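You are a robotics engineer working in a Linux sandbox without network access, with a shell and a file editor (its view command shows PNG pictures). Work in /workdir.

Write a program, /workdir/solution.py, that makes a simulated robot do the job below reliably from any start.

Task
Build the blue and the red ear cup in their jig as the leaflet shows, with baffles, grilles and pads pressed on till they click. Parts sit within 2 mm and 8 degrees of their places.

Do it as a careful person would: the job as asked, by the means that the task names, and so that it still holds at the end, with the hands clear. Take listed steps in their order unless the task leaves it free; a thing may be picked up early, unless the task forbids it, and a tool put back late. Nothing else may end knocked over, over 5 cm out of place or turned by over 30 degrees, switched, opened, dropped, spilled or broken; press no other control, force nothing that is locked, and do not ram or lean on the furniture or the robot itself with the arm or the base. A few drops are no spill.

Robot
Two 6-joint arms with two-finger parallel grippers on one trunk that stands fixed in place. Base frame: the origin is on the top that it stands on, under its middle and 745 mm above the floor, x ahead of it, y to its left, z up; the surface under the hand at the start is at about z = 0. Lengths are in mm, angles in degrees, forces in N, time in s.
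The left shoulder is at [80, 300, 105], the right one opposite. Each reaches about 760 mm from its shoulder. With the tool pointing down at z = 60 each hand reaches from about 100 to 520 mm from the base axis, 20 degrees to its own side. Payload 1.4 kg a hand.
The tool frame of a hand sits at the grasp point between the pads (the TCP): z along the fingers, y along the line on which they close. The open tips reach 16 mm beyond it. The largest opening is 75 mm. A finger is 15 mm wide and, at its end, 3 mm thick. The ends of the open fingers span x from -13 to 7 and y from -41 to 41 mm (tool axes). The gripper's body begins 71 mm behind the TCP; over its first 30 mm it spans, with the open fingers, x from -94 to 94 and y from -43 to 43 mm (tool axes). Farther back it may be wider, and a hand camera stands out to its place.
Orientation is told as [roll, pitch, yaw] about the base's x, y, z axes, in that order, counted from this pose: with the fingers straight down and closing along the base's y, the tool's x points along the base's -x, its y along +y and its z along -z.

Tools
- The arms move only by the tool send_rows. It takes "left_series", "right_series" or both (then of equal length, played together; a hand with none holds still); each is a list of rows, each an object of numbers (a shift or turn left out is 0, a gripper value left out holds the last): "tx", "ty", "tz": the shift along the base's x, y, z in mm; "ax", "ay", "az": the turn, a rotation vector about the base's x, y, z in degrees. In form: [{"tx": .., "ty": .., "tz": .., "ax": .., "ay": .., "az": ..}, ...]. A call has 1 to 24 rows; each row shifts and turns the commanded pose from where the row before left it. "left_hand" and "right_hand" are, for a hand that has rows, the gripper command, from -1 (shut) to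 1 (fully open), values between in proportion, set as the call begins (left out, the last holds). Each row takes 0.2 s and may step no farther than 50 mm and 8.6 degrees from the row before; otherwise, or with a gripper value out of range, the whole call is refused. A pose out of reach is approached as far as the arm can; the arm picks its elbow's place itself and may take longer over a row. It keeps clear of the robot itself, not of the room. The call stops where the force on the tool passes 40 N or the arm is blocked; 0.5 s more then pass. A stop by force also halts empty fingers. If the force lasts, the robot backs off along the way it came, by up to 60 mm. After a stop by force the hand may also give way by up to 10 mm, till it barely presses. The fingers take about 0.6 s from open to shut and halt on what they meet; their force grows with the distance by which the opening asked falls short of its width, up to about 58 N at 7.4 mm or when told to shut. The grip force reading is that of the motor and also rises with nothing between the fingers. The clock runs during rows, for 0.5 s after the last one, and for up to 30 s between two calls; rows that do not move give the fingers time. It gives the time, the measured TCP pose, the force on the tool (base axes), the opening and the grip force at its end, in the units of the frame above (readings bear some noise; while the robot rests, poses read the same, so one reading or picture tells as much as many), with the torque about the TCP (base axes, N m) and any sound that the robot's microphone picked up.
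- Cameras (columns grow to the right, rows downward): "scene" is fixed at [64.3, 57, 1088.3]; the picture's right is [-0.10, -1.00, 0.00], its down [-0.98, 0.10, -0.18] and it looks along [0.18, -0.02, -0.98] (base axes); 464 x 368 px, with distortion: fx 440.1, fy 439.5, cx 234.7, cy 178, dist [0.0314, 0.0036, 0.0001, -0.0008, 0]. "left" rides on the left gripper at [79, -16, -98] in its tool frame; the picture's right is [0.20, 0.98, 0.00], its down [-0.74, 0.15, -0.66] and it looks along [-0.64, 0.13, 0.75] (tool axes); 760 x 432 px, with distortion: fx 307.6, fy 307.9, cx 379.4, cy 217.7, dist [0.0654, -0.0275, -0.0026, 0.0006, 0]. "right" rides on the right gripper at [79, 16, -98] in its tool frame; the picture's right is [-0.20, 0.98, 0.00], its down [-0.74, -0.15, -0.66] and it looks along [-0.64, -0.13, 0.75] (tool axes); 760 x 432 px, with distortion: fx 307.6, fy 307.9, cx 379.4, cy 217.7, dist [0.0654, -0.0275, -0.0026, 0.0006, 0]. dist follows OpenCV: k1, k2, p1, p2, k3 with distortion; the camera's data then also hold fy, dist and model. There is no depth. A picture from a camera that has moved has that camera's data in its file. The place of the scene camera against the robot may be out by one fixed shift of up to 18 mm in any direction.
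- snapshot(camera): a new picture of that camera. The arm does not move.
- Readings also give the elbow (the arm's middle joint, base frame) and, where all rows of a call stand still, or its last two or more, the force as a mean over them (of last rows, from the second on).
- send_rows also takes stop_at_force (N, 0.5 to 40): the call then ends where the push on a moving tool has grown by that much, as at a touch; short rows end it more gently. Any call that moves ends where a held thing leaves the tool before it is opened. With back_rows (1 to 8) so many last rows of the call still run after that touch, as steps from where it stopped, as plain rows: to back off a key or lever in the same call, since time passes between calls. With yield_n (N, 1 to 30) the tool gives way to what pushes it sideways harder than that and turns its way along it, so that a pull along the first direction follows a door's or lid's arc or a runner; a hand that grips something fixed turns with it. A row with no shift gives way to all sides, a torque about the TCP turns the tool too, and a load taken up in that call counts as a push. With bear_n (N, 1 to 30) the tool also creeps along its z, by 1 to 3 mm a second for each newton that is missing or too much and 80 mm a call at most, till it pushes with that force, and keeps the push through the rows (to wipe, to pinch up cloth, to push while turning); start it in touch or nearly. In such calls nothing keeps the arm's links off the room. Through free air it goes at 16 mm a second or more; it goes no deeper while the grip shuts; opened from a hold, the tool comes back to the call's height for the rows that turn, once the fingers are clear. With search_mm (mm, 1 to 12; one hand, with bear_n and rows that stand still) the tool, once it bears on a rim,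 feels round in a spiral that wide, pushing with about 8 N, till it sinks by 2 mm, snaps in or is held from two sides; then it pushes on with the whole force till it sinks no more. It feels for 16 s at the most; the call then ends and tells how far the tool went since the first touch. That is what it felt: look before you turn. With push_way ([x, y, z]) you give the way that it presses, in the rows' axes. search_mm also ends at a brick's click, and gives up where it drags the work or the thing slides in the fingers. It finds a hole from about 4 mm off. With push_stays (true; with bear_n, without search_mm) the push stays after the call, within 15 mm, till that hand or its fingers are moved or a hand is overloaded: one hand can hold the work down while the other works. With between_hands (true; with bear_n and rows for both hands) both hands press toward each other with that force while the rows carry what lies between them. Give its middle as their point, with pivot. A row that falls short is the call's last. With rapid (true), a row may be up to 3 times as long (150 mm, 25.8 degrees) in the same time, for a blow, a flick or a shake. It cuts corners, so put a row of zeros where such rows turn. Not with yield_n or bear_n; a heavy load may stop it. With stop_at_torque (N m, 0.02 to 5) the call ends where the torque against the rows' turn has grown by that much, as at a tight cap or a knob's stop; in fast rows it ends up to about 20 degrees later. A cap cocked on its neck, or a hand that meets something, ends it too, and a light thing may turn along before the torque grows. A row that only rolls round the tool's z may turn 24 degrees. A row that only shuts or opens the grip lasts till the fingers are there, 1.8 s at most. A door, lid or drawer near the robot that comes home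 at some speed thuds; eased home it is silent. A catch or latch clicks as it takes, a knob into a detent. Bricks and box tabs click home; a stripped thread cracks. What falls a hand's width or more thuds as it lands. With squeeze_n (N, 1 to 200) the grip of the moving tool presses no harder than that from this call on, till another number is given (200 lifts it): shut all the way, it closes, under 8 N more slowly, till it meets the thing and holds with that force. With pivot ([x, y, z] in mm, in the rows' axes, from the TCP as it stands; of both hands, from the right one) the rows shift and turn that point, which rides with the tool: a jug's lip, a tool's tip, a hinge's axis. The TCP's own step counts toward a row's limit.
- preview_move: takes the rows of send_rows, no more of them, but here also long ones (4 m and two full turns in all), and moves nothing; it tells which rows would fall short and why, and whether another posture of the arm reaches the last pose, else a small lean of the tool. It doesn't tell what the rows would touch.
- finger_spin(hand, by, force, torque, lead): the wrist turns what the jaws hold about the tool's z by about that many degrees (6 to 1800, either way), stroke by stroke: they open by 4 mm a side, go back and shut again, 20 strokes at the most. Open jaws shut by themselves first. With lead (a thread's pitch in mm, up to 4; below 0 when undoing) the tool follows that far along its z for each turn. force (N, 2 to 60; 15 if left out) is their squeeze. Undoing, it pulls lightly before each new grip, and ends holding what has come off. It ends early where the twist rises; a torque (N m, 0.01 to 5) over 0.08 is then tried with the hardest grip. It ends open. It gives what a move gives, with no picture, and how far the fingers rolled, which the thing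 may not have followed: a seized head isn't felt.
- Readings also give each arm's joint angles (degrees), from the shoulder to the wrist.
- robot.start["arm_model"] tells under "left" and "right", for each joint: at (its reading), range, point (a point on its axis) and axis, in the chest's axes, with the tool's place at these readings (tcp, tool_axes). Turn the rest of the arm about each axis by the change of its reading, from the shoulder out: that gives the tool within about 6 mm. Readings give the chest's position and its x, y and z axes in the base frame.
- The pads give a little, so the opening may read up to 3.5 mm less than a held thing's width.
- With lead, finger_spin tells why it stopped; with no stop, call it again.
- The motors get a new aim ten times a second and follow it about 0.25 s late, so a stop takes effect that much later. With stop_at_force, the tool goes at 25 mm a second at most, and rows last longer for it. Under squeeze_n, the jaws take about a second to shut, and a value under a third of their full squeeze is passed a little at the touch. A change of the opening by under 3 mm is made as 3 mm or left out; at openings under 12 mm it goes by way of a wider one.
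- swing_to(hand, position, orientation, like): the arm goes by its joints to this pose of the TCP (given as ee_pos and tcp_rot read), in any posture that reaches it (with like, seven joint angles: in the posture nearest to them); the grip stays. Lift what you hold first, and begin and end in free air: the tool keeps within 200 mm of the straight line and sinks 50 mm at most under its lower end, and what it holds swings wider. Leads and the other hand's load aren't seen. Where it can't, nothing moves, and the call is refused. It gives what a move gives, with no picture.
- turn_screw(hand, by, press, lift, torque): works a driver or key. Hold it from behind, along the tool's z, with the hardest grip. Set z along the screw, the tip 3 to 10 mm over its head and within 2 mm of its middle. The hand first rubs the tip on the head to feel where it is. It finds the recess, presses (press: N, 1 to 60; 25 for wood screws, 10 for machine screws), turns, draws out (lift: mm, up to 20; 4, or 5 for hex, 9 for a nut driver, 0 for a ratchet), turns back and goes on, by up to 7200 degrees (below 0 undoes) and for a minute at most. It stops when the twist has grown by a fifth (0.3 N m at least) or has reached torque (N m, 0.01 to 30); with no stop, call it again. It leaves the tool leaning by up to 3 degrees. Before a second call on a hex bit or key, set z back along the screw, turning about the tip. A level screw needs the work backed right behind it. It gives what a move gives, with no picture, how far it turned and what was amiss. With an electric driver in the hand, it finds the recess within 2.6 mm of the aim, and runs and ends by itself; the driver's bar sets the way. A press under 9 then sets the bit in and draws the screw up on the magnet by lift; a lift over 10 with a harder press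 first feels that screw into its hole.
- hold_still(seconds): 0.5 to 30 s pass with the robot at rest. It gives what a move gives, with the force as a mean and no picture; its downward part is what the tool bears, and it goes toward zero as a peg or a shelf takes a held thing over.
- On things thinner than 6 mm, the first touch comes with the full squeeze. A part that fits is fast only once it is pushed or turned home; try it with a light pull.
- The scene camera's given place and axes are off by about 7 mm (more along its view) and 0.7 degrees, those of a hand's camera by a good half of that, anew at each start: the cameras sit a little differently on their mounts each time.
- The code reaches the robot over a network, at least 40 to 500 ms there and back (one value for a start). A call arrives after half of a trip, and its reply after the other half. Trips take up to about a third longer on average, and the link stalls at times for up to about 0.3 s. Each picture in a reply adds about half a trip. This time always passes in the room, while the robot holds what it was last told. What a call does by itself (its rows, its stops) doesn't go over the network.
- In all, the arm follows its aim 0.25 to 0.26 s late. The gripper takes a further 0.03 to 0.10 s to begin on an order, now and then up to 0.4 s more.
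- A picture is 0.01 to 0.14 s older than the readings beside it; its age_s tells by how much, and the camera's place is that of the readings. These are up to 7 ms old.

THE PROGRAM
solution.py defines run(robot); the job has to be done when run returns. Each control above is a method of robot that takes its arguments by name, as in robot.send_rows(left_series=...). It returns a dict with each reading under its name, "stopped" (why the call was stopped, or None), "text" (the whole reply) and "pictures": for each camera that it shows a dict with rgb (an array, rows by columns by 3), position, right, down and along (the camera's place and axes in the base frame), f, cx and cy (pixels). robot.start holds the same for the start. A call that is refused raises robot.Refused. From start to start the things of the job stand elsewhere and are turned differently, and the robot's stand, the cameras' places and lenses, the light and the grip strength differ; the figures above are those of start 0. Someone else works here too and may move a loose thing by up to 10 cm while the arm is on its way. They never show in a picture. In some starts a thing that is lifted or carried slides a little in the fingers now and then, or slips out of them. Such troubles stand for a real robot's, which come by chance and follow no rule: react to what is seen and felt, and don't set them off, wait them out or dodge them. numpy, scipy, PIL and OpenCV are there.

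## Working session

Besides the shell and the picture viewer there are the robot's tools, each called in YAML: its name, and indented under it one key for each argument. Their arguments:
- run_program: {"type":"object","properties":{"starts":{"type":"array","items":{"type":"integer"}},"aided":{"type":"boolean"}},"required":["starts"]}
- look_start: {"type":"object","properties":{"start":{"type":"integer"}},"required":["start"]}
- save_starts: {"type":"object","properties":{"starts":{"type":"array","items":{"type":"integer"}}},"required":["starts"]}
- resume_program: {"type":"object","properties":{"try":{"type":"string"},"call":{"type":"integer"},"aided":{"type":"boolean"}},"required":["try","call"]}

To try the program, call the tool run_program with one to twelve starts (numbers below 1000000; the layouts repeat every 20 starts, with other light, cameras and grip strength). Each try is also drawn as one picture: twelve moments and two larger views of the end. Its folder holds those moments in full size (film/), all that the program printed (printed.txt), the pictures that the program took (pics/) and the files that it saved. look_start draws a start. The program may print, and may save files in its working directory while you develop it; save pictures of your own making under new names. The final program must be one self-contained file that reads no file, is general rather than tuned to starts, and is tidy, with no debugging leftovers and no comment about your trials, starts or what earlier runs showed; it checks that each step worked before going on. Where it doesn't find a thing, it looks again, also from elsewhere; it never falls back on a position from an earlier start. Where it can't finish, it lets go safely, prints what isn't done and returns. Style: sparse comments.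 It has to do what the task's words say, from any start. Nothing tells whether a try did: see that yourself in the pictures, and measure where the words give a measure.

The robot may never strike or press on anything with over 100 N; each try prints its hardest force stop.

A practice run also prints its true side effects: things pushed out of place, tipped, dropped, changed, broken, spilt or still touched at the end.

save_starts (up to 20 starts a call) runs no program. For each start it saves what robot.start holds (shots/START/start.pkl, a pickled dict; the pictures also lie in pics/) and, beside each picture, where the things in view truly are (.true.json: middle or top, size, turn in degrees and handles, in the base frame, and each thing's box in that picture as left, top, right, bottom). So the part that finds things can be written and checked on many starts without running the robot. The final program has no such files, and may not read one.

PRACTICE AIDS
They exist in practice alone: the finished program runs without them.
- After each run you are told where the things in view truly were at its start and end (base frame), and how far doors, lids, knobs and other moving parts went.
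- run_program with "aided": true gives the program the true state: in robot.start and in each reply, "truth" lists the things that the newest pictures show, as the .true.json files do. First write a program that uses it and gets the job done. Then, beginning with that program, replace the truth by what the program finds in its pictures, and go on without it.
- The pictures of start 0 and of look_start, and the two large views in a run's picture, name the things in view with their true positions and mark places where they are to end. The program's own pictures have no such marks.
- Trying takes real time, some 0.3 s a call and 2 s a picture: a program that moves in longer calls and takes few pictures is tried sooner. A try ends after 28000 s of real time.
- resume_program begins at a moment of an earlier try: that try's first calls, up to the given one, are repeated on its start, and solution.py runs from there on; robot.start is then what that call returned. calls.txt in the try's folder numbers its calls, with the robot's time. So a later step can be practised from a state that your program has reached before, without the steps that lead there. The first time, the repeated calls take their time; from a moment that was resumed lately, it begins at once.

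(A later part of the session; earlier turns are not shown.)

```bash
cd /workdir; cat src/e_parts.py src/f_find.py
```

```text
# ---------------------------------------------------------------- the parts

MATERIALS = [None, "tint", "white", "green", "gold", "black", "grey", "mirror", "pale"]


def likeness(material, colour):
    """How well white-balanced colours suit a material, from 0 to 1."""
    total = colour.sum(-1) + 15
    r, g, b = np.moveaxis(colour, -1, 0) / total
    if material == "mirror":
        return np.full(total.shape, 0.7)
    if material == "blue":
        return ramp(b - r, 0.08, 0.22) * ramp(b - g, 0.0, 0.08)
    if material == "red":
        return ramp(r - g, 0.15, 0.3)
    if material == "gold":
        return ramp(g - b, 0.08, 0.14) * ramp(r - g, -0.02, 0.02) * ramp(g - r, -0.25, -0.18)
    if material == "green":
        return ramp(g - r, 0.08, 0.16) * ramp(g - b, 0.135, 0.19)
    if material == "mat":
        return ramp(g - r, 0.05, 0.1) * ramp(g - b, 0.02, 0.06)
    if material == "wood":
        return ramp(g - b, 0.03, 0.05) * (r > g) * (r - g < 0.07) * (g - b < 0.11) * ramp(total, 170, 230)
    neutral = 1 - ramp(np.ptp([r, g, b], axis=0), 0.07, 0.17)
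    if material == "pale":
        return np.maximum(neutral * ramp(total, -60, 220), 0.7 * ramp(np.maximum(r, b) - g, 0.02, 0.06))
    if material == "black":
        return neutral * (1 - ramp(total, 170, 300))
    return neutral * (1 if material == "shaded" else ramp(total, 110, 220))


class Shape:
    """A turned part. Its profile runs round the solid part, outward along the bottom: (r, z, material, sharp)."""

    CELL = 0.1

    def __init__(self, profile, block=None):
        self.corners = np.array([p[:2] for p in profile], float)
        self.radius, self.height = self.corners[:, 0].max(), max(self.corners[:, 1].max(), block[2][1] if block else 0)
        self.faces = np.roll(self.corners, -1, 0) - self.corners
        self.normals = unit(self.faces[:, ::-1] * [1, -1])
        self.block = block
        cells = np.stack(np.meshgrid(np.arange(0, self.radius + 1, self.CELL), np.arange(-1, self.height + 1, self.CELL)), -1)
        offsets = cells[:, :, None] - self.corners
        along = np.clip(np.sum(offsets * self.faces, -1) / np.sum(self.faces ** 2, -1), 0, 1)
        nearest = np.argmin(np.linalg.norm(offsets - along[..., None] * self.faces, axis=-1), -1)
        solid = np.zeros(cells.shape[:2], np.uint8)
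        cv2.fillPoly(solid, [np.int32((self.corners + [0, 1]) / self.CELL)], 1)
        self.section = solid * np.uint8([MATERIALS.index(p[2]) for p in profile])[nearest]
        self.distances = self.CELL * cv2.distanceTransform(np.pad(1 - solid, ((120, 120), (0, 120)), constant_values=1), cv2.DIST_L2, 5)
        rims = []
        for i, (r, z, _, sharp) in enumerate(profile):
            if r > 0 and sharp >= 0:
                out = ring(1, 0, int(np.clip(2.4 * r, 20, 60)))
                sides = [out * n[0] + Z * n[1] for n in self.normals[[i - 1, i]]]
                rims.append(np.c_[out * r + Z * z, np.cross(Z, out), *sides, np.full(len(out), sharp)])
        if block:
            rims += list(self.block_rims())
        self.rims = np.vstack(rims)

    def block_rims(self):
        long, short, (low, high), wall = self.block
        for inset, way in ((0, 1), (wall, -1)):
            corners = np.array([[1, 1, 0], [-1, 1, 0], [-1, -1, 0], [1, -1, 0], [1, 1, 0]]) * [long - inset, short - inset, 0]
            for a, b in zip(corners, corners[1:]):
                out = np.cross(unit(b - a), Z)
                edges = [(a + high * Z, b + high * Z, Z, way * out, 1)]
                if way > 0:
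                    edges += [(a + low * Z, b + low * Z, Z, out, 1), (b + low * Z, b + high * Z, out, unit(b - a), 0)]
                for first, last, one, other, sharp in edges:
                    points, ways = spread([first, last], [int(np.linalg.norm(last - first) / 1.6)], 0.1)
                    yield np.c_[points, ways, np.tile(np.r_[one, other, sharp], (len(points), 1))]

    def material_at(self, points):
        x, y, z = np.moveaxis(points, -1, 0)
        rows, columns = self.section.shape
        found = self.section[np.clip((z + 1) / self.CELL + 0.5, 0, rows - 1).astype(int),
                             np.minimum(np.hypot(x, y) / self.CELL + 0.5, columns - 1).astype(int)]
        if self.block:
            long, short, (low, high), _ = self.block
            found[(np.abs(x) < long) & (np.abs(y) < short) & (z > low) & (z < high)] = MATERIALS.index("white")
        return found

    def distance(self, points):
        """How far points lie from the part, up to about 12 mm."""
        x, y, z = np.moveaxis(points, -1, 0)
        rows, columns = self.distances.shape
        found = self.distances[np.clip((z + 13) / self.CELL + 0.5, 0, rows - 1).astype(int),
                               np.minimum(np.hypot(x, y) / self.CELL + 0.5, columns - 1).astype(int)]
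        if self.block:
            long, short, (low, high), _ = self.block
            found = np.minimum(found, np.linalg.norm(np.maximum(
                np.abs(points - Z * (low + high) / 2) - [long, short, (high - low) / 2], 0), axis=-1))
        return found

    def cast(self, eye, points):
        """The material that rays from the eye through these points meet, and how far before the points."""
        rays = unit(points - eye)
        size = np.hypot(self.radius, self.height / 2)
        lengths = (rays @ (Z * self.height / 2 - eye))[:, None] + np.arange(-size, size, 0.6)
        met = self.material_at(np.float32(eye) + np.float32(rays)[:, None] * np.float32(lengths)[..., None])
        first = np.arange(len(rays)), np.argmax(met > 0, 1)
        return met[first], np.where(met[first] > 0, np.linalg.norm(points - eye, axis=1) - lengths[first], -np.inf)

    def edges(self, eye):
        """Points and directions of the edges seen from the eye, with the material on either side."""
        points, ways, one, other, sharp = np.split(self.rims, [3, 6, 9, 12], 1)
        facing = [np.sum((eye - points) * n, 1) > 0 for n in (one, other)]
        chosen = (facing[0] != facing[1]) | (facing[0] & (sharp[:, 0] > 0))
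        points, ways = [points[chosen]], [ways[chosen]]
        for corner, face, (out, up) in zip(self.corners, self.faces, self.normals):
            cosine = (out * corner[0] - up * (eye[2] - corner[1])) / (out * np.hypot(*eye[:2]) + 1e-9)
            if abs(cosine) < 1 and out > 0.2:
                count = int(np.linalg.norm(face) / 1.5)
                for side in (1, -1):
                    R = turn(Z * np.degrees(np.arctan2(eye[1], eye[0]) + side * np.arccos(cosine)))[:, ::2]
                    points.append((corner + (np.arange(count)[:, None] + 0.5) / max(count, 1) * face) @ R.T)
                    ways.append(np.tile(R @ unit(face), (count, 1)))
        points, ways = np.vstack(points), np.vstack(ways)
        across = unit(np.cross(ways, points - eye))
        materials, before = self.cast(eye, np.vstack([points - 0.4 * across, points + 0.4 * across]))
        seen = before.reshape(2, -1).max(0) < 5
        return points[seen], across[seen], materials.reshape(2, -1).T[seen]


def profile_of(material, *corners):
    return [(c[0], c[1], c[3] if len(c) > 3 else material, c[2] if len(c) > 2 else 0) for c in corners]


SHAPES = {
    "shell": Shape(profile_of("tint", (6.25, 0), (23.3, 0, 1), (26.3, 4.9), (27.4, 7.6), (28, 17), (28, 24.2, 1), (25.2, 24.2, 1),
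                              (25.2, 16), (24.4, 8), (22.1, 2.5), (6.25, 2.5))),
    "lens": Shape(profile_of("white", (0, 0), (4.9, 0, 1), (5.8, 1), (5.8, 3), (9.1, 3, 1, "pale"), (9.1, 11, 1), (3.7, 11, 1),
                             (2.8, 10.1, 1), (2.8, 5), (0, 5))),
    "board": Shape(profile_of("green", (0, 0, 0, "white"), (1.5, 0, 0, "white"), (2.5, 1.2, 0, "white"), (2.5, 4.9, -1), (15, 4.9),
                              (15, 6), (0, 6)), block=(6.7, 4.7, (6.0, 14.0), 1.4)),
    "baffle": Shape(profile_of("tint", (10.4, 0), (23.8, 0), (25, 1), (25, 3.9, -1), (28, 3.9), (28, 8), (10.4, 8, 1))),
    "driver": Shape(profile_of("black", (0, 0), (10, 0), (10, 7, -1), (20, 7), (20, 11.5), (18.3, 12.1, 1, "gold"), (0, 12.1))),
    "grille": Shape(profile_of("grey", (20.9, 0, 0, "mirror"), (22.5, 0, 0, "mirror"), (22.5, 6.8, 1), (21.9, 7.5), (0, 7.5), (0, 6.3), (20.9, 6.3, -1))),
    "pad": Shape(profile_of("black", (22.5, 0), (28.2, 0), (29, 3.8), (29, 10), (28.1, 12.2), (26.1, 14.8), (21.8, 17), (18.7, 15.7),
                            (15.7, 12.4), (15.4, 8.2), (22.5, 7.5, -1))),
}
CLOSED_CUP = Shape(profile_of("tint", (0, 0), (23.3, 0), (26.3, 4.9), (27.4, 7.6), (28, 17), (28, 28.3, 1), (10.4, 28.3, 1), (10.4, 20), (0, 20)))


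class Part:
    def __init__(self, kind, colour, pose):
        self.kind, self.colour, self.pose, self.shape = kind, colour, pose, SHAPES[kind]
        self.agreement, self.failed, self.cup = 0.0, [], None
        self.clicked = self.checked = self.sought = False
        self.shunts = 0

    @property
    def middle(self):
        return apply(self.pose, Z * self.shape.height / 2)

    @property
    def lowest(self):
        return apply(self.pose, self.shape.rims[:, :3])[:, 2].min()

    @property
    def tilt(self):
        return angle_between(self.pose[:3, 2], Z)

    def suits(self, materials, colours):
        fits = np.ones(colours.shape[:-1], np.float32)
        for code in np.unique(materials[materials > 0]):
            name = self.colour if MATERIALS[code] == "tint" else MATERIALS[code]
            seen = colours[materials == code]
            at_least = 0.6 * likeness("shaded", seen) if name in ("white", "grey") else 0.3 * (self.kind in ("driver", "shell"))
            fits[materials == code] = at_least + (1 - at_least) * likeness(name, seen)
        return fits

    def hides(self, picture, points):
        to_part = inverse(self.pose)
        return self.shape.cast(apply(to_part, picture.pose[:3, 3]), apply(to_part, points))[1] > 1

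    def match(self, picture, pose, reach, others=()):
        """Finds the part's edges in a picture: points, pixels per mm of their shift, misses in pixels, quality."""
        points, across, materials = self.shape.edges(apply(inverse(pose), picture.pose[:3, 3]))
        world, across = apply(pose, points), across @ pose[:3, :3].T
        pixels = picture.project(world)
        shown = picture.shows(pixels)
        for other in others:
            shown[shown] = ~other.hides(picture, world[shown])
        if shown.sum() < 8:
            return np.zeros((0, 8))
        points, world, across, materials, pixels = (a[shown] for a in (points, world, across, materials, pixels))
        ways = unit(picture.project(world + 0.1 * np.cross(across, unit(world - picture.pose[:3, 3]))) - pixels)
        shift = (picture.project(world + 0.1 * across) - pixels) * 10
        normals = ways[:, ::-1] * [-1, 1]
        scale = np.sum(normals * shift, 1)
        normals *= np.sign(scale)[:, None]
        steps, colour, change = picture.across_edges(pixels, normals, reach, self.kind == "grille")
        trust = 1
        for side, way in ((0, 1), (1, -1)):
            beside, own = np.roll(colour, 3 * way, 1), materials[:, side]
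            unlike = 1 - 0.7 * self.suits(materials[:, 1 - side], beside)
            trust = trust * (0.03 + np.where(own[:, None] > 0, self.suits(own, beside), unlike))
        strength = np.linalg.norm(change, axis=-1) / np.sqrt(colour.sum(-1) + 60)
        offset, strength = best_edges(steps, strength, trust)
        return np.c_[points, across * np.abs(scale)[:, None] @ pose[:3, :3], -offset, ramp(strength, 0.08, 0.4)]

    def fit(self, pictures, reaches, leeway, others=(), slack=1.0):
        """Fits the pose to the edges in these pictures, each of which may be out by about the slack."""
        guess, count = self.pose, len(pictures)
        stiffness = np.diag(1 / np.r_[leeway, [slack] * 3 * count] ** 2)
        self.shifts = np.zeros((count, 3))
        for reach in reaches:
            rows, edges = [], []
            for i, picture in enumerate(pictures):
                found = self.match(picture, shifted(self.pose, self.shifts[i]), max(reach * picture.scale_at(self.middle), 1.6), others)
                slopes = found[:, 3:6] @ self.pose[:3, :3].T
                levers = apply(self.pose, found[:, :3]) - self.middle
                rows.append(np.c_[slopes, np.radians(np.cross(levers, slopes)), np.kron(np.eye(count)[i], slopes)])
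                edges.append(found[:, 6:])
            J, (miss, quality) = np.vstack(rows), np.vstack(edges).T
            if len(miss) < 20:
                self.agreement = 0.0
                return self
            scale = np.maximum(reach / 2.5 * np.linalg.norm(J[:, :3], axis=1), 0.6)
            centre = frame(p=Z * self.shape.height / 2)
            away = np.r_[step_between(guess @ centre, self.pose @ centre), self.shifts.ravel()]
            change = np.zeros(len(away))
            for _ in range(4):
                weight = quality / (1 + ((miss + J @ change) / scale) ** 2) ** 2 / (2 * scale) ** 2
                information = J.T @ (J * weight[:, None]) + stiffness
                change = -np.linalg.solve(information, J.T @ (weight * miss) + stiffness @ away)
            self.pose = nudged(self.pose @ centre, change[:6]) @ inverse(centre)
            self.shifts += change[6:].reshape(-1, 3)
        self.agreement = np.mean(quality * (np.abs(miss + J @ change) < 0.9))
        self.doubt = np.sqrt(np.diag(np.linalg.inv(information)))[:6]
        return self


# ---------------------------------------------------------------- finding things

CELL = 2.0
TABLE_HALF, TABLE_DEPTH = 605.0, 445.0  # the top's extent, from the jig's middle
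BOARD_TOP, POST_TOP, POST_RADIUS, CARTON_TOP = 6.0, 14.0, 18.0, 110.0
LEAFLET_HALF, LEAFLET_SLOPE, LEAFLET_TOP = 210.0, 2.75, 270.0
# What each kind of part looks like from above, at which heights, and the radius of its hollow.
LOOKS = {"baffle": (None, (19, 10), -1), "shell": (None, (19,), -1), "pad": ("black", (10,), 13), "driver": ("gold", (10,), -1),
         "grille": ("rough", (19, 10), -1), "board": ("green", (10,), 7), "lens": ("white", (10,), -1)}


def disc(radius, hole=-1.0):
    steps = np.arange(-int(radius / CELL) - 1, int(radius / CELL) + 2) * CELL
    distance = np.hypot(steps[:, None], steps)
    return np.float32((distance <= radius) & (distance > hole))


def mean_over(layer, mask):
    return cv2.filter2D(np.float32(layer), -1, mask / mask.sum(), borderType=cv2.BORDER_CONSTANT)


class Plan:
    """Pictures laid onto a level: how much each cell looks like each material."""

    def __init__(self, pictures, low, high, z, materials):
        xs, ys = np.arange(low[0], high[0], CELL), np.arange(low[1], high[1], CELL)
        self.cells = np.stack(np.broadcast_arrays(xs[:, None], ys, z), -1)
        self.mean, self.most = ({m: np.zeros(self.cells.shape[:2], np.float32) for m in materials} for _ in range(2))
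        self.weight = np.zeros(self.cells.shape[:2], np.float32)
        for picture in pictures:
            rays = np.float32(self.cells - picture.pose[:3, 3])
            lengths = np.linalg.norm(rays, axis=-1)
            near = (rays @ np.float32(picture.pose[:3, 2]) > 0.5 * lengths) & (rays[..., 2] < -0.38 * lengths)
            pixels = picture.project(self.cells[near])
            shown = picture.shows(pixels)
            near[near] = shown
            colours = picture.colours(pixels[shown])
            weight = (250 * rays[near, 2] / lengths[near] ** 2) ** 2
            self.weight[near] += weight
            for material in materials:
                value = (picture.sample(picture.roughness(), pixels[shown]) * likeness("shaded", colours)
                         if material == "rough" else likeness(material, colours))
                self.mean[material][near] += weight * value
                self.most[material][near] = np.maximum(self.most[material][near], value)
        for material in materials:
            self.mean[material] /= self.weight + 1e-3

    def peaks(self, score, apart, count):
        score, found = score.copy(), []
        while len(found) < count and score.max() > 0.06:
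            place = self.cells[np.unravel_index(np.argmax(score), score.shape)]
            found.append((score.max(), place))
            score[np.linalg.norm(self.cells - place, axis=-1) < apart] = 0
        return found


class Ground:
    """Heights of the top and of all that stands fixed on it; without pictures, the worst that is likely."""

    def __init__(self, jig, pictures=(), doubt=0.0):
        self.low, high = np.array([-140.0, jig[1, 3] - 720]), np.array([860, jig[1, 3] + 720])
        plan = Plan(pictures, self.low, high, BOARD_TOP, ("mat", "wood"))
        self.cells = plan.cells
        x, y = plan.cells[..., 0], plan.cells[..., 1]
        u, v = np.moveaxis(apply(inverse(jig), plan.cells)[..., :2], -1, 0)
        self.mat, wood = (mean_over(plan.most[m], disc(3)) > 0.6 for m in ("mat", "wood"))
        self.wood = wood & ~self.mat & (u < 170)
        self.plate = (np.abs(u) < JIG_HALF[0] + 1) & (np.abs(v) < JIG_HALF[1] + 1)
        self.unknown = ~(self.mat | wood | self.plate)
        nearest = tuple(distance_transform_edt(~(self.mat | wood), return_distances=False, return_indices=True))
        self.level = np.float32(np.where(self.plate, JIG_TOP, BOARD_TOP * self.wood[nearest]))
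        self.fixed = self.level.copy()
        from_nest = np.hypot(u, np.abs(v) - NEST_Y["blue"])
        self.fixed[(from_nest > NEST_INNER - 2) & (from_nest < NEST_OUTER + 1)] = JIG_TOP + NEST_HEIGHT
        wide = cv2.morphologyEx(np.uint8(~self.mat), cv2.MORPH_OPEN, np.ones((36, 36), np.uint8)) > 0
        self.fixed[wide & (u > 240) & (np.abs(v) > 340)] = CARTON_TOP
        self.fixed[(x < 100) & (np.abs(np.abs(y) - 300) < 104)] = 12
        self.fixed[np.hypot(x - 60, np.abs(y) - 300) < 45] = 130
        self.fixed[np.hypot(x, y) < 58] = 50
        self.fixed[np.hypot(x, y) < 30] = 900
        self.fixed[(np.abs(v) > TABLE_HALF - 4 - doubt) | (u > TABLE_DEPTH - 4)] = 900
        foot = self.find_leaflet(u > 110) if pictures else jig @ frame(p=135 * X)
        u, v = np.moveaxis(apply(inverse(foot), self.cells)[..., :2], -1, 0)
        under = (u > -4) & (np.abs(v) < LEAFLET_HALF + (8 if pictures else 100))
        self.fixed[under] = np.maximum(self.fixed, np.minimum(20 + LEAFLET_SLOPE * u, LEAFLET_TOP))[under]
        self.padded = cv2.dilate(self.fixed, np.uint8(disc(12)))

    def find_leaflet(self, beyond):
        """The foot of the standing leaflet, a long straight edge beyond the jig."""
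        steps = np.arange(-15, 16) * CELL, np.arange(-125, 126) * CELL
        window = np.stack(np.broadcast_arrays(steps[0][:, None], steps[1], 0), -1)
        covered, best = np.float32(~self.mat & ~self.wood & beyond), (-1, None)
        for yaw in np.arange(-12, 12.1, 1.5):
            u, v = np.moveaxis(apply(frame(turn(-Z * yaw)), window)[..., :2], -1, 0)
            inside = (u > 0) & (u < 8) & (np.abs(v) < LEAFLET_HALF)
            outside = (u > -14) & (u < 8) & (np.abs(v) < LEAFLET_HALF + 30) & ~inside
            score = mean_over(covered, np.float32(inside)) - mean_over(covered, np.float32(outside))
            score[self.cells[..., 0] > 660] = 0
            place = np.unravel_index(np.argmax(score), score.shape)
            if score[place] > best[0]:
                best = score[place], frame(turn(Z * yaw), self.cells[place])
        trace("leaflet", best[0], best[1][:3, 3], turn_of(best[1][:3, :3]))  # DEV
        return best[1]

    def account_for(self, part):
        """The top is bare where a part hid it, but for the post that it may rest on."""
        distance = np.linalg.norm((self.cells - part.middle)[..., :2], axis=-1)
        self.unknown &= distance > part.shape.radius + 9
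        if part.lowest > BOARD_TOP + 4 and part.kind in ("baffle", "grille") and not self.at(self.plate, part.middle):
            self.unknown |= distance < POST_RADIUS

    def gap_under(self, part):
        rims = apply(part.pose, part.shape.rims[:, :3])
        return np.percentile(rims[:, 2] - self.at(self.level, rims), 2)

    def at(self, layer, points):
        index = np.clip(np.rint((np.asarray(points)[..., :2] - self.low) / CELL).astype(int), 0, np.array(layer.shape) - 1)
        return layer[index[..., 0], index[..., 1]]


def good_views(pictures, middle, radius, count):
    """The pictures that show a place best, from sides that differ."""
    rated = []
    for picture in pictures:
        ray = unit(picture.pose[:3, 3] - middle)
        if ray[2] > 0.4 and -ray @ picture.pose[:3, 2] > 0.55:
            shown = picture.shows(picture.project(middle + ring(radius + 3, 0, 12))).mean()
            if shown > 0.6:
                rated.append([shown ** 3 * picture.scale_at(middle) * ray[2], ray, picture])
    chosen = []
    while rated and len(chosen) < count:
        _, ray, picture = rated.pop(int(np.argmax([r[0] for r in rated])))
        chosen.append(picture)
        for other in rated:
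            other[0] *= 1 - 0.6 * ramp(other[1] @ ray, 0.7, 1.0)
    return chosen


def likely_axes(kind, level_only):
    """Ways in which a part may lie."""
    if level_only:
        return [turn(Z * yaw) for yaw in ((0, 45, 90, 135) if kind == "board" else (0,))]
    tilts = {"lens": (45, 90, 135, 180), "driver": (20, 35), "board": (20,)}.get(kind, (15,))
    return [turn(turn(Z * way) @ X * tilt) @ R for tilt in tilts for way in range(0, 360 if tilt < 180 else 1, 60)
            for R in likely_axes(kind, True)[::2]]


def fit_at(kind, colour, place, pictures, ground, others):
    """The best fit of a part about a place, with its agreement."""
    shape = SHAPES[kind]
    views = good_views(pictures, place, shape.radius, 5)
    others = [p for p in others if np.linalg.norm(p.middle - place) < 75]
    tried = []

    def attempt(R, middle, lift=0.0):
        part = Part(kind, colour, frame(R, middle - R[:, 2] * shape.height / 2))
        part.pose[2, 3] += lift - ground.gap_under(part)
        part.fit(views[:3], (6, 3.5), [10, 10, 3, 6, 6, 20], others)
        part.fit(views[:3], (2,), [5, 5, 3, 8, 8, 10], others)
        tried.append(part)

    if not views:
        return None
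    for lift in {"baffle": (8, 0), "grille": (6, 0)}.get(kind, (0,)):
        for R in likely_axes(kind, True):
            attempt(R, place, lift)
    best = max(tried, key=lambda p: p.agreement)
    if best.agreement < 0.6 or kind in ("lens", "board"):
        for R in likely_axes(kind, False):
            attempt(R, best.middle if best.agreement > 0.35 else place)
    tried = sorted(tried, key=lambda p: -p.agreement)[:4]
    for part in tried:
        part.fit(views, (3, 2), [5, 5, 4, 10, 10, 10], others)
        part.fit(views, (1.5, 1.5), [5, 5, 4, 10, 10, 10], others)
        part.agreement *= 1 - ramp(abs(ground.gap_under(part) - 3), 7, 16)
    return max(tried, key=lambda p: p.agreement)


def places_on_jig(kind, pictures, ground, known):
    """The places on the jig where a part fits best; a white one doesn't stand out there by its colour."""
    rated = []
    for place in ground.cells[::3, ::3][ground.plate[::3, ::3]] * [1, 1, 0] + JIG_TOP * Z:
        views = good_views(pictures, place, SHAPES[kind].radius, 3)
        if views and all(np.linalg.norm((place - p.middle)[:2]) > p.shape.radius + 4 for p in known):
            part = Part(kind, None, frame(p=place)).fit(views, (5, 2.5), [8, 8, 1, 2, 2, 2])
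            rated.append((part.agreement, part.middle))
    return sorted(rated, key=lambda r: -r[0])[:4]


def likely_places(kind, colour, plans, ground, known, count, rated):
    """The places that look most like this kind of part, together with those rated already."""
    radius = SHAPES[kind].radius
    material, levels, hole = LOOKS[kind]
    for plan in (plans[z] for z in levels):
        free = ground.at(ground.padded, plan.cells) < 25
        if kind == "lens":
            free &= ground.at(ground.fixed, plan.cells) < JIG_TOP
        for part in known:
            free &= np.linalg.norm((plan.cells - part.middle)[..., :2], axis=-1) > part.shape.radius + 1
        layer = plan.mean[colour or material] * free
        score = free * (mean_over(layer, disc(radius, hole)) - 0.6 * mean_over(layer, disc(radius + 14, radius + 5)))
        rated = rated + plan.peaks(score, radius + 5, count)
    places = []
    for _, place in sorted(rated, key=lambda r: -r[0]):
        if all(np.linalg.norm((place - other)[:2]) > radius for other in places):
            places.append(place)
    return places[:count]


def find_parts(wanted, pictures, ground, known, low, high):
    """Looks for the wanted (kind, colour) pairs in a window of the top; the known parts are left out."""
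    plans = {10: Plan(pictures, low, high, 10, ("white", "green", "gold", "black", "rough", "blue", "red")),
             19: Plan(pictures, low, high, 19, ("rough", "blue", "red"))}
    found = []
    for kind, colour in sorted(set(wanted), key=lambda w: (list(LOOKS).index(w[0]), w[1])):
        count, fits = wanted.count((kind, colour)), []
        on_jig = places_on_jig(kind, pictures, ground, known + found) if kind == "lens" else []
        for place in likely_places(kind, colour, plans, ground, known + found, count + 5, on_jig):
            if sum(p.agreement > 0.68 for p in fits) >= count:
                break
            part = fit_at(kind, colour, place, pictures, ground, known + found)
            trace("fit", kind, colour, place, part and (round(part.agreement, 2), part.middle.round(1), round(part.tilt)))  # DEV
            if part is not None and part.agreement > 0.38 and ground.at(ground.padded, part.middle) < 25:
                fits.append(part)
        for part in sorted(fits, key=lambda p: -p.agreement):
            apart = [np.linalg.norm(part.middle - p.middle) / max(part.shape.radius, p.shape.radius) for p in known + found]
            if count and min(apart, default=1) > 0.7:
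                found.append(part)
                count -= 1
    return found
```

```bash
cd /workdir; cat src/g_survey.py src/h_grasp.py
```

```text
# ---------------------------------------------------------------- getting about

AROUND = unit(np.array([[x, y, z] for x in (-1, 0, 1) for y in (-1, 0, 1) for z in (-1, 0, 1) if x or y or z], float))
FINGER_SKIN = np.array([[x, y, z] for z in (16, 13, 9, 4, -3, -11.5, -20, -30, -43)
                        for x in np.linspace(-6.5 - 0.874 * (16 - z), 6, 5)
                        for y in (0, np.interp(-z, [-16, 11.5, 43], [2.8, 7.6, 20.6]))])
HAND_SKIN = np.vstack([[[x, y, z] for x in (-94, -70, -46, -23, 0) for y in (-60, -30, 0, 30, 60) for z in (-71, -100, -130)],
                       [79, 0, -104] + AROUND * [28, 44, 28]])


def finger_skin(gap):
    return np.vstack([finger_points(FINGER_SKIN, gap, side) for side in (1, -1)])


def arm_skin(arm, angles):
    """Points on the wrist and the links."""
    pivots = arm.chain(angles)[2]
    balls = [(pivots[5], 42), (pivots[4], 55), (pivots[3], 50), (pivots[2], 50)]
    balls += [(pivots[2] + t * (pivots[3] - pivots[2]), 40) for t in (0.25, 0.5, 0.75)]
    return np.vstack([middle + radius * AROUND for middle, radius in balls])


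class Bench:
    """The two arms, what is known about the things before them, and ways that keep clear of them."""

    def __init__(self, robot):
        self.robot = robot
        self.arms = [Arm(robot, side) for side in ("left", "right")]
        self.jig = None
        self.ground = Ground(frame(p=(245, 0, JIG_TOP)), doubt=135)
        self.pictures, self.parts, self.covered, self.lost = [], [], [], []

    def other(self, arm):
        return self.arms[1 - self.arms.index(arm)]

    def room_at(self, points, leave_out=()):
        """The least distance of these points from the parts."""
        room = 12.0
        low, high = points.min(0) - 45, points.max(0) + 45
        for part in self.parts:
            if part not in leave_out and np.all(part.pose[:3, 3] > low) and np.all(part.pose[:3, 3] < high):
                room = min(room, part.shape.distance(apply(inverse(part.pose), points)).min())
        return room

    def bulk_clears(self, points, leave_out=()):
        return np.all(points[:, 2] > self.ground.at(self.ground.padded, points) + 8) and self.room_at(points, leave_out) > 6

    def posture_clears(self, arm, angles, gap, room):
        tool, held = arm.pose_at(angles), [arm.held] if arm.held else []
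        bulk = np.vstack([apply(tool, HAND_SKIN), arm_skin(arm, angles)])
        tips = [finger_skin(gap)] + [apply(arm.in_hand, part.shape.rims[::3, :3]) for part in held]
        other = self.other(arm)
        near = np.linalg.norm(bulk[:, None] - apply(other.pose, [[0, 0, -20], [-40, 0, -100], [70, 0, -100], [-70, 0, -170]]), axis=-1)
        tips = apply(tool, np.vstack(tips))
        return (near.min() > 80 and self.bulk_clears(bulk, held) and self.room_at(tips, held) > room
                and np.all(tips[:, 2] > np.maximum(self.ground.at(self.ground.padded, tips) + room, 3 * room)))

    def raised(self, arm, angles, by):
        """A posture about so much higher, and drawn in a little."""
        start = arm.pose_at(angles)
        return arm.nearest(shifted(start, by * (Z - 0.15 * unit((start[:3, 3] - arm.foot) * [1, 1, 0]))), angles)

    def route(self, arm, angles, gap):
        """The lowest way by the joints to a posture that keeps clear of everything, or None."""
        heights = [arm.chain(a)[0][2, 3] for a in (arm.angles, angles)]
        lowest = max(70, min(heights))
        for level in [lowest] + [z for z in (85, 100, 120, 150, 200) if z > lowest + 8]:
            ends = [self.raised(arm, a, level - z) if level > z + 3 else a for a, z in zip((arm.angles, angles), heights)]
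            across = arm.sweep(*ends)
            fine = ends[0] + np.linspace(0, 1, 2 * len(across) + 1)[1:-1, None] * (ends[1] - ends[0])
            if all(self.posture_clears(arm, a, gap, 11) for a in fine):
                path = (arm.sweep(arm.angles, ends[0]) if ends[0] is not arm.angles else []) + across
                path += arm.sweep(ends[1], angles) if ends[1] is not angles else []
                if arm.allowed(arm.aims_for(path)[0]):
                    return path
        return None

    def reach(self, arm, target, like=None):
        """Joint angles for a pose and their distance from the joints' ends."""
        if like is None:
            out = target[:3, 3] - arm.foot
            bearing = np.degrees(np.arctan2(out[1], out[0]))
            twist = (np.degrees(np.arctan2(-target[0, 1], target[1, 1])) - bearing + 180) % 360 - 180
            if abs(twist) > 135 or np.hypot(*out[:2]) > 680:
                return arm.angles, -99.0
            like = np.array([bearing * arm.axes[0, 2], 35, 85, 55, 90, twist * np.sign(arm.axes[5, 2])])
        return arm.solve(target, like)

    def go(self, arm, target, gap=None):
        """Takes the hand to a pose over the top; False if there is no clear way."""
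        if any(each.unsure for each in self.arms):
            for each in self.arms:
                each.regain()
        arm.local = np.eye(4)
        angles, margin = self.reach(arm, target)
        widest = max(arm.gap, gap or 0)
        path = margin > 1.5 and self.posture_clears(arm, angles, widest, 0) and self.route(arm, angles, widest)
        if path:
            arm.run(path, gap=gap, rest=2)
        trace("go", arm.side, target[:3, 3].round(), margin, path and len(path))  # DEV
        return bool(path)

    def visit(self, arm, distance, bearing, height, twist, lean, gap=None):
        """Goes to a place given from the arm's foot, or as near to it as there is room."""
        for back in range(4):
            inward = max(bearing, 0) * back / 3
            way = turn(Z * (bearing - inward) * arm.sign)
            target = frame(way @ turn(-Y * (lean + 4 * back)) @ hand_axes(min(twist + inward, 90) * arm.sign),
                           arm.foot + way @ [max(distance - 18 * back, 190), 0, height])
            if self.go(arm, target, gap):
                return True
        return False

    def park(self, arm):
        if arm.parked is not arm.angles and self.visit(arm, *PARKING):
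            arm.parked = arm.angles


# Places to look from, for the left arm: distance and bearing from its foot, height, the hand's turn, its lean.
OVERVIEW = [(300, -25, 185, -10, 10), (250, -50, 175, 0, 6), (290, -35, 170, -35, 6), (330, -15, 165, -50, 8)]
ROUND = [(260, -40, 150, -85, 0), (200, -65, 150, -10, 0), (190, -25, 150, 0, 0), (190, 15, 150, 0, 0),
         (200, 55, 150, 0, 0), (270, 40, 150, 75, 0), (330, 30, 165, 0, 8), (350, 0, 165, 0, 10),
         (350, -25, 165, 20, 10), (350, -45, 165, 25, 10), (300, 5, 150, -80, 0), (300, -10, 150, 80, 0)]
PARKING = (200, 10, 140, 0, 0)
# Views of the jig for the calibration: the hand's offset along its heading, height, turn and lean.
JIG_VIEWS = [(30, 110, 0, 0), (40, 130, 50, 4), (-20, 90, 10, 22), (40, 130, -50, 4), (30, 150, -15, 18), (10, 85, 80, 0)]


def view_jig(bench, picture, rough):
    """Measures the jig in a picture, for the calibration."""
    if rough:
        score, guess = spot_jig(picture)
        if score < 0.015:
            return None
        pose, information, count, share = fit_jig(picture, guess, (12, 8, 5, 3, 2, 2), [20, 20, 20, 5, 5, 5])
    else:
        pose, information, count, share = fit_jig(picture, bench.jig, (8, 5, 3, 2, 2), [5, 5, 5, 1.5, 1.5, 1.5])
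    trace("jig", picture.arm.side, rough and round(score, 3), count, round(share, 2), pose[:3, 3].round(1), turn_of(pose[:3, :3]).round(1))  # DEV
    if count < 90 or share < 0.45:
        return None
    picture.jig_view = (inverse(picture.pose) @ pose, information)
    return pose


def get_bearings(bench, arm):
    """Finds the fingers and the jig with this arm's camera and calibrates the arm."""
    taken = [arm.look() for station in OVERVIEW if bench.visit(arm, *station, gap=FULL_GAP)]
    find_camera_mount(arm, taken)
    for picture in taken:
        picture.update()
    found = [view_jig(bench, picture, True) for picture in taken]
    for station in ROUND[:3] + ROUND[7:]:
        if all(pose is None for pose in found) and bench.visit(arm, *station, gap=0):
            taken.append(arm.look())
            found.append(view_jig(bench, taken[-1], True))
    found = [pose for pose in found if pose is not None]
    if not found:
        raise Trouble("the jig was not found")
    if bench.jig is None:
        bench.jig = frame(turn(Z * turn_of(found[0][:3, :3])[2]), np.r_[found[0][:2, 3], JIG_TOP])
    bench.pictures += taken
    bench.jig = calibrate(bench.arms, bench.pictures, bench.jig)
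    bench.ground = Ground(bench.jig, doubt=10)
    out = bench.jig[:3, 3] - arm.foot
    bearing = np.degrees(np.arctan2(out[1], out[0])) * arm.sign
    for ahead, height, twist, lean in JIG_VIEWS:
        place = out + turn(Z * (bearing + twist) * arm.sign) @ (ahead * X)
        if bench.visit(arm, min(np.hypot(*place[:2]), 400), np.degrees(np.arctan2(place[1], place[0])) * arm.sign,
                       height, twist, lean, gap=0):
            picture = arm.look()
            bench.pictures.append(picture)
            if view_jig(bench, picture, False) is None:
                view_jig(bench, picture, True)
            bench.jig = calibrate(bench.arms, bench.pictures, bench.jig)
    balance_colours(arm, [p for p in bench.pictures if p.arm is arm and p.jig_view is not None], bench.jig)


def look_round(bench, arm):
    taken = [arm.look() for station in ROUND if bench.visit(arm, *station, gap=0)]
    bench.park(arm)
    return taken


# ---------------------------------------------------------------- choosing grasps

# Width of the gripped wall, height of the fingertips on the part, squeeze, and the lean that suits the cup.
GRIPS = {"shell": (56, 10, 20, 4), "lens": (18, 3.0, 30, 17), "board": (9, 6.6, 30, 4), "baffle": (56, 1.1, 20, 4),
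         "driver": (40, 6.2, 30, 4), "grille": (45, -0.5, 30, 4), "pad": (58, 2, 6, 4)}
# Height of each part's underside over the jig's plate, in the order of the leaflet.
SEATS = {"shell": 0.6, "lens": 0.2, "board": 6.3, "baffle": 20.9, "driver": 21.9, "grille": 28.9, "pad": 28.9}
# Heights over its seat: at which a part meets the rim that guides it, at which it may be let go, and the most at which it then rests.
MOUTHS = {"shell": (4.0, 1.8, 1.0), "lens": (2.9, 1.5, 1.0), "board": (4.9, 2.4, 1.0), "baffle": (3.9, 2.7, 2.4),
          "driver": (7.0, 5.0, 1.0), "grille": (4.7, 3.4, 2.4), "pad": (7.5, 4.8, 2.4)}
LEANS = (-30, -22, -14, -6, 0, 4, 9, 13, 17, 22, 28, 34, 40)
LET_GO = 6.0
NEST_ROOM = 45.0


class Hold:
    """A way to hold a part: the tool's pose in the part's frame."""

    def __init__(self, kind, azimuth, lean, rise=0.0):
        self.azimuth, self.lean, self.rise = azimuth, lean, rise
        self.width, tips = GRIPS[kind][:2]
        if kind == "board" and azimuth % 180:
            self.width = 13
        R = hand_axes(azimuth, lean)
        if abs(lean) < 50:
            along = 3.5 * np.clip(lean / 25, -1, 1)
            anchor, height = [along, 0, TIP], tips + rise + (6.3 - abs(along)) * abs(np.sin(np.radians(lean)))
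        else:
            anchor, height = [0, 0, TIP - 5 + rise], SHAPES[kind].height * 0.64
        self.tool = frame(R, Z * height - R @ anchor)


def way_out(tool):
    """The steepest way up that keeps the fingers in their planes."""
    return unit(Z - tool[2, 1] * tool[:3, 1])


def hand_cost(bench, tool, gap, part, width=None):
    """How tight it is for the hand to come down to this pose, and to shut to this width; infinite where there is no room."""
    ground, tips = bench.ground, apply(tool, finger_skin(gap))
    swept = np.vstack([tips] + [apply(tool, finger_skin(less)) for less in np.arange(width or gap, gap, 4)])
    if np.min(swept[:, 2] - ground.at(ground.fixed, swept)) < 0.7 or not bench.bulk_clears(apply(tool, HAND_SKIN), [part]):
        return np.inf
    room = bench.room_at(np.vstack([swept] + [tips + way_out(tool) * up for up in (4, 9, 15)]), [part])
    if room < 1.0:
        return np.inf
    beside = tips[:, None] + ring(3, 0, 4)
    on_step = np.mean(beside[..., 2] < ground.at(ground.fixed, beside))
    on_post = np.mean(ground.at(ground.unknown, beside) & (beside[..., 2] < POST_TOP + 1))
    return 6 / min(room, 10) - 0.6 + 3 * ramp(on_step, 0, 0.02) + 4 * ramp(on_post, 0, 0.05)


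def robot_cost(bench, arm, tool):
    """Infinite unless the robot lets the hand have this pose, and some millimetres about it."""
    if room_from_robot(bench, arm, tool) > 150:
        return 0.0
    angles = bench.reach(arm, tool)[0]
    above = bench.raised(arm, angles, 100)
    about = [angles + [side, 0, 0, 0, 0, 0] + arm.lead[k] * [0, 1, 1, 1, 0, 0] for side, k in ((1, 0), (-1, 1))]
    free = arm.allowed([arm.angles + t * (above - arm.angles) for t in (0.25, 0.5, 0.75, 1)] + [angles] + about)
    trace("clear", arm.side, free)  # DEV
    return 0.0 if free else np.inf


def room_from_robot(bench, arm, tool):
    hand = apply(tool, [[0, 0, 0], [79, 0, -104], [-94, 0, -85]])[:, :2]
    return min(np.linalg.norm(hand - place[:2], axis=1).min() for place in (arm.foot, bench.other(arm).foot, 0 * Z))


def posture_cost(bench, arm, tool, rise=25):
    """How awkward this pose is for the arm; infinite where it, or the pose so far over it, is out of reach."""
    apart = room_from_robot(bench, arm, tool)
    angles, margin = bench.reach(arm, tool) if apart > 70 else (None, 0)
    if margin < 2.5 or bench.reach(arm, shifted(tool, rise * Z), angles)[1] < 2.5 or not bench.bulk_clears(arm_skin(arm, angles)):
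        return np.inf
    return (6 / margin + 0.6 * (angles[5] / 90) ** 2 + 3 * ramp(angles[2], 135, 165) + 3 * ramp(-angles[2], -50, -25)
            + 3 * ramp(-apart, -150, -70))


def lean_cost(tool):
    lean, roll = np.degrees(np.arcsin(np.clip([-tool[2, 0], tool[2, 1]], -1, 1)))
    if tool[2, 2] > -0.7 or not -35 < lean < 42 or abs(roll) > 32:
        return np.inf
    return ((lean - 3) / 24) ** 2 + (roll / 14) ** 2


def cheapest(options, *stages):
    """The best of these (cost, option) pairs; each stage adds a cost, and is asked only where that may matter."""
    heap = [(cost, i, 0, cost, option) for i, (cost, option) in enumerate(options) if cost < np.inf]
    heapq.heapify(heap)
    while heap:
        _, i, done, cost, option = heapq.heappop(heap)
        if done == len(stages):
            return cost, option
        cost += stages[done](option)
        if cost < np.inf:
            heapq.heappush(heap, (cost - 0.1 * (done + 1), i, done + 1, cost, option))
    return np.inf, None


def headings(arm, place, step=20):
    out = place - arm.foot
    return [(twist, np.degrees(np.arctan2(out[1], out[0])) + twist) for twist in range(-100, 101, step)]


def failure_cost(part, arm, tool):
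    """What speaks against a pose, from the attempts that failed there."""
    steps = [step_between(pose, tool) for other, pose in part.failed if other is arm]
    return sum(1 + 2 * (np.linalg.norm(step[3:]) < 25) for step in steps if np.linalg.norm(step[:2]) < 25)


def way_down(bench, arm, part, hold, poses):
    """The cheapest of these (cost, pose of the part) for letting go of it with this hold."""
    return cheapest([(cost + lean_cost(pose @ hold.tool) + failure_cost(part, arm, pose @ hold.tool), pose) for cost, pose in poses],
                    lambda pose: hand_cost(bench, pose @ hold.tool, hold.width + LET_GO, part),
                    lambda pose: posture_cost(bench, arm, pose @ hold.tool, 45 if part.kind in ("lens", "board") else 30),
                    lambda pose: robot_cost(bench, arm, pose @ hold.tool))


def seat_poses(arm, part, hold, seat):
    seat, distance = shifted(seat, MOUTHS[part.kind][1] * Z), arm.distance_to(seat[:3, 3])
    cost = ((hold.lean - GRIPS[part.kind][3]) / 11) ** 2 + 6 * ramp(distance, 410, 510)
    if abs(hold.lean) > 41 or distance > 510:
        return []
    if part.kind == "board":
        return [(cost, seat @ frame(turn(Z * yaw))) for yaw in (90, -90)]
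    return [(cost + abs(twist) / 400, frame(turn(Z * (heading - hold.azimuth)), seat[:3, 3]))
            for twist, heading in headings(arm, seat[:3, 3])]


def free_spots(bench, part, arms):
    """Places on the bare mat that these arms reach well, with their costs."""
    ground, radius = bench.ground, part.shape.radius
    places = ground.cells * [1, 1, 0]
    room = distance_transform_edt(~ground.unknown & (ground.fixed == 0)) * CELL
    for other in bench.parts:
        if other is not part:
            room = np.minimum(room, np.linalg.norm((places - other.middle)[..., :2], axis=-1) - other.shape.radius)
    cost = np.where(room > radius + 8, 3 * ramp(radius + 30 - room, 0, 22), np.inf)
    for arm in arms:
        cost += ((np.linalg.norm(places - arm.foot, axis=-1) - 310) / 120) ** 4 + 3 * ramp(-places[..., 0], -150, -90)
    for middle in NEST_Y.values():
        cost[np.linalg.norm((places - apply(bench.jig, middle * Y))[..., :2], axis=-1) < NEST_ROOM + radius + 8] = np.inf
    spots = []
    while len(spots) < 5 and cost.min() < 25:
        index = np.unravel_index(np.argmin(cost), cost.shape)
        spots.append((cost[index], places[index]))
        cost[np.linalg.norm(places - places[index], axis=-1) < 45] = np.inf
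    return spots


def lowest_of(pose, part, tool, width):
    """The lowest point of a part and the fingers that hold it, the tool given in its frame."""
    return apply(pose, np.vstack([part.shape.rims[:, :3], apply(tool, finger_skin(width + LET_GO))]))[:, 2].min()


def spot_poses(arm, part, hold, spots, most_tilt):
    poses = []
    for lean in {np.clip(hold.lean, *ends) for ends in ((-32, 40), (-22, 30))}:
        lying = Part(part.kind, None, frame(hand_axes(0, lean) @ hold.tool[:3, :3].T))
        if lying.tilt < most_tilt:
            lying.pose[:3, 3] = Z - np.r_[lying.middle[:2], lowest_of(lying.pose, part, hold.tool, hold.width)]
            poses += [(cost + abs(twist) / 400 + np.interp(lying.tilt, [0, 20, 45, 110, 160], [0, 1, 6, 12, 30]),
                       frame(turn(Z * heading), spot) @ lying.pose)
                      for cost, spot in spots for twist, heading in headings(arm, spot, 50)]
    return poses


class Move:
    """A plan to carry a part: with which arm and hold, how wide to open, and where to put it."""

    def __init__(self, arm, hold, tool):
        self.arm, self.hold, self.tool = arm, hold, tool
        self.opening = self.goal = None


def holds_of(part):
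    if part.kind == "board":
        azimuths = range(0, 360, 90)
    else:
        up = part.pose[2, :3]
        azimuths = np.arange(0, 360, 15) + (np.degrees(np.arctan2(up[1], up[0])) if part.tilt > 5 else 0)
    leans = LEANS + (tuple(range(50, 181, 8)) + tuple(range(-50, -181, -8)) if part.kind == "lens" else ())
    rises = (0, 1.8) if part.kind in ("baffle", "grille") else (0, 1.9, 3.8)
    return [Hold(part.kind, azimuth, lean, rise) for lean in leans for azimuth in azimuths for rise in rises]


def plan_move(bench, part, goals):
    """The cost and the plan of the best way to take a part to one of goals(arm, hold)."""
    moves, downs = [], {}
    arms = [arm for arm in bench.arms if arm.distance_to(part.middle) < 660]
    lying = shifted(part.pose, np.clip(-bench.ground.gap_under(part), 0, 3.5) * Z)
    for hold in holds_of(part):
        tool = lying @ hold.tool
        moves += [(lean_cost(tool) + 0.8 * hold.rise + failure_cost(part, arm, tool), Move(arm, hold, tool)) for arm in arms]

    def putting(move):
        arm, hold = move.arm, move.hold
        key = (arm, hold.lean, hold.rise, hold.azimuth * (part.kind == "board"))
        if key not in downs:
            downs[key] = way_down(bench, arm, part, hold, goals(arm, hold)) + (hold,)
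        cost, goal, first = downs[key]
        if goal is not None:
            move.goal = goal @ first.tool @ inverse(hold.tool)
        return cost

    def room(move):
        width = move.hold.width
        cost, move.opening = cheapest([(0, width + 14), (0.8, width + 9), (2.5, width + 5)],
                                      lambda gap: hand_cost(bench, move.tool, gap, part, width))
        return cost

    return cheapest(moves, lambda move: posture_cost(bench, move.arm, move.tool), room, putting,
                    lambda move: robot_cost(bench, move.arm, move.tool))
```

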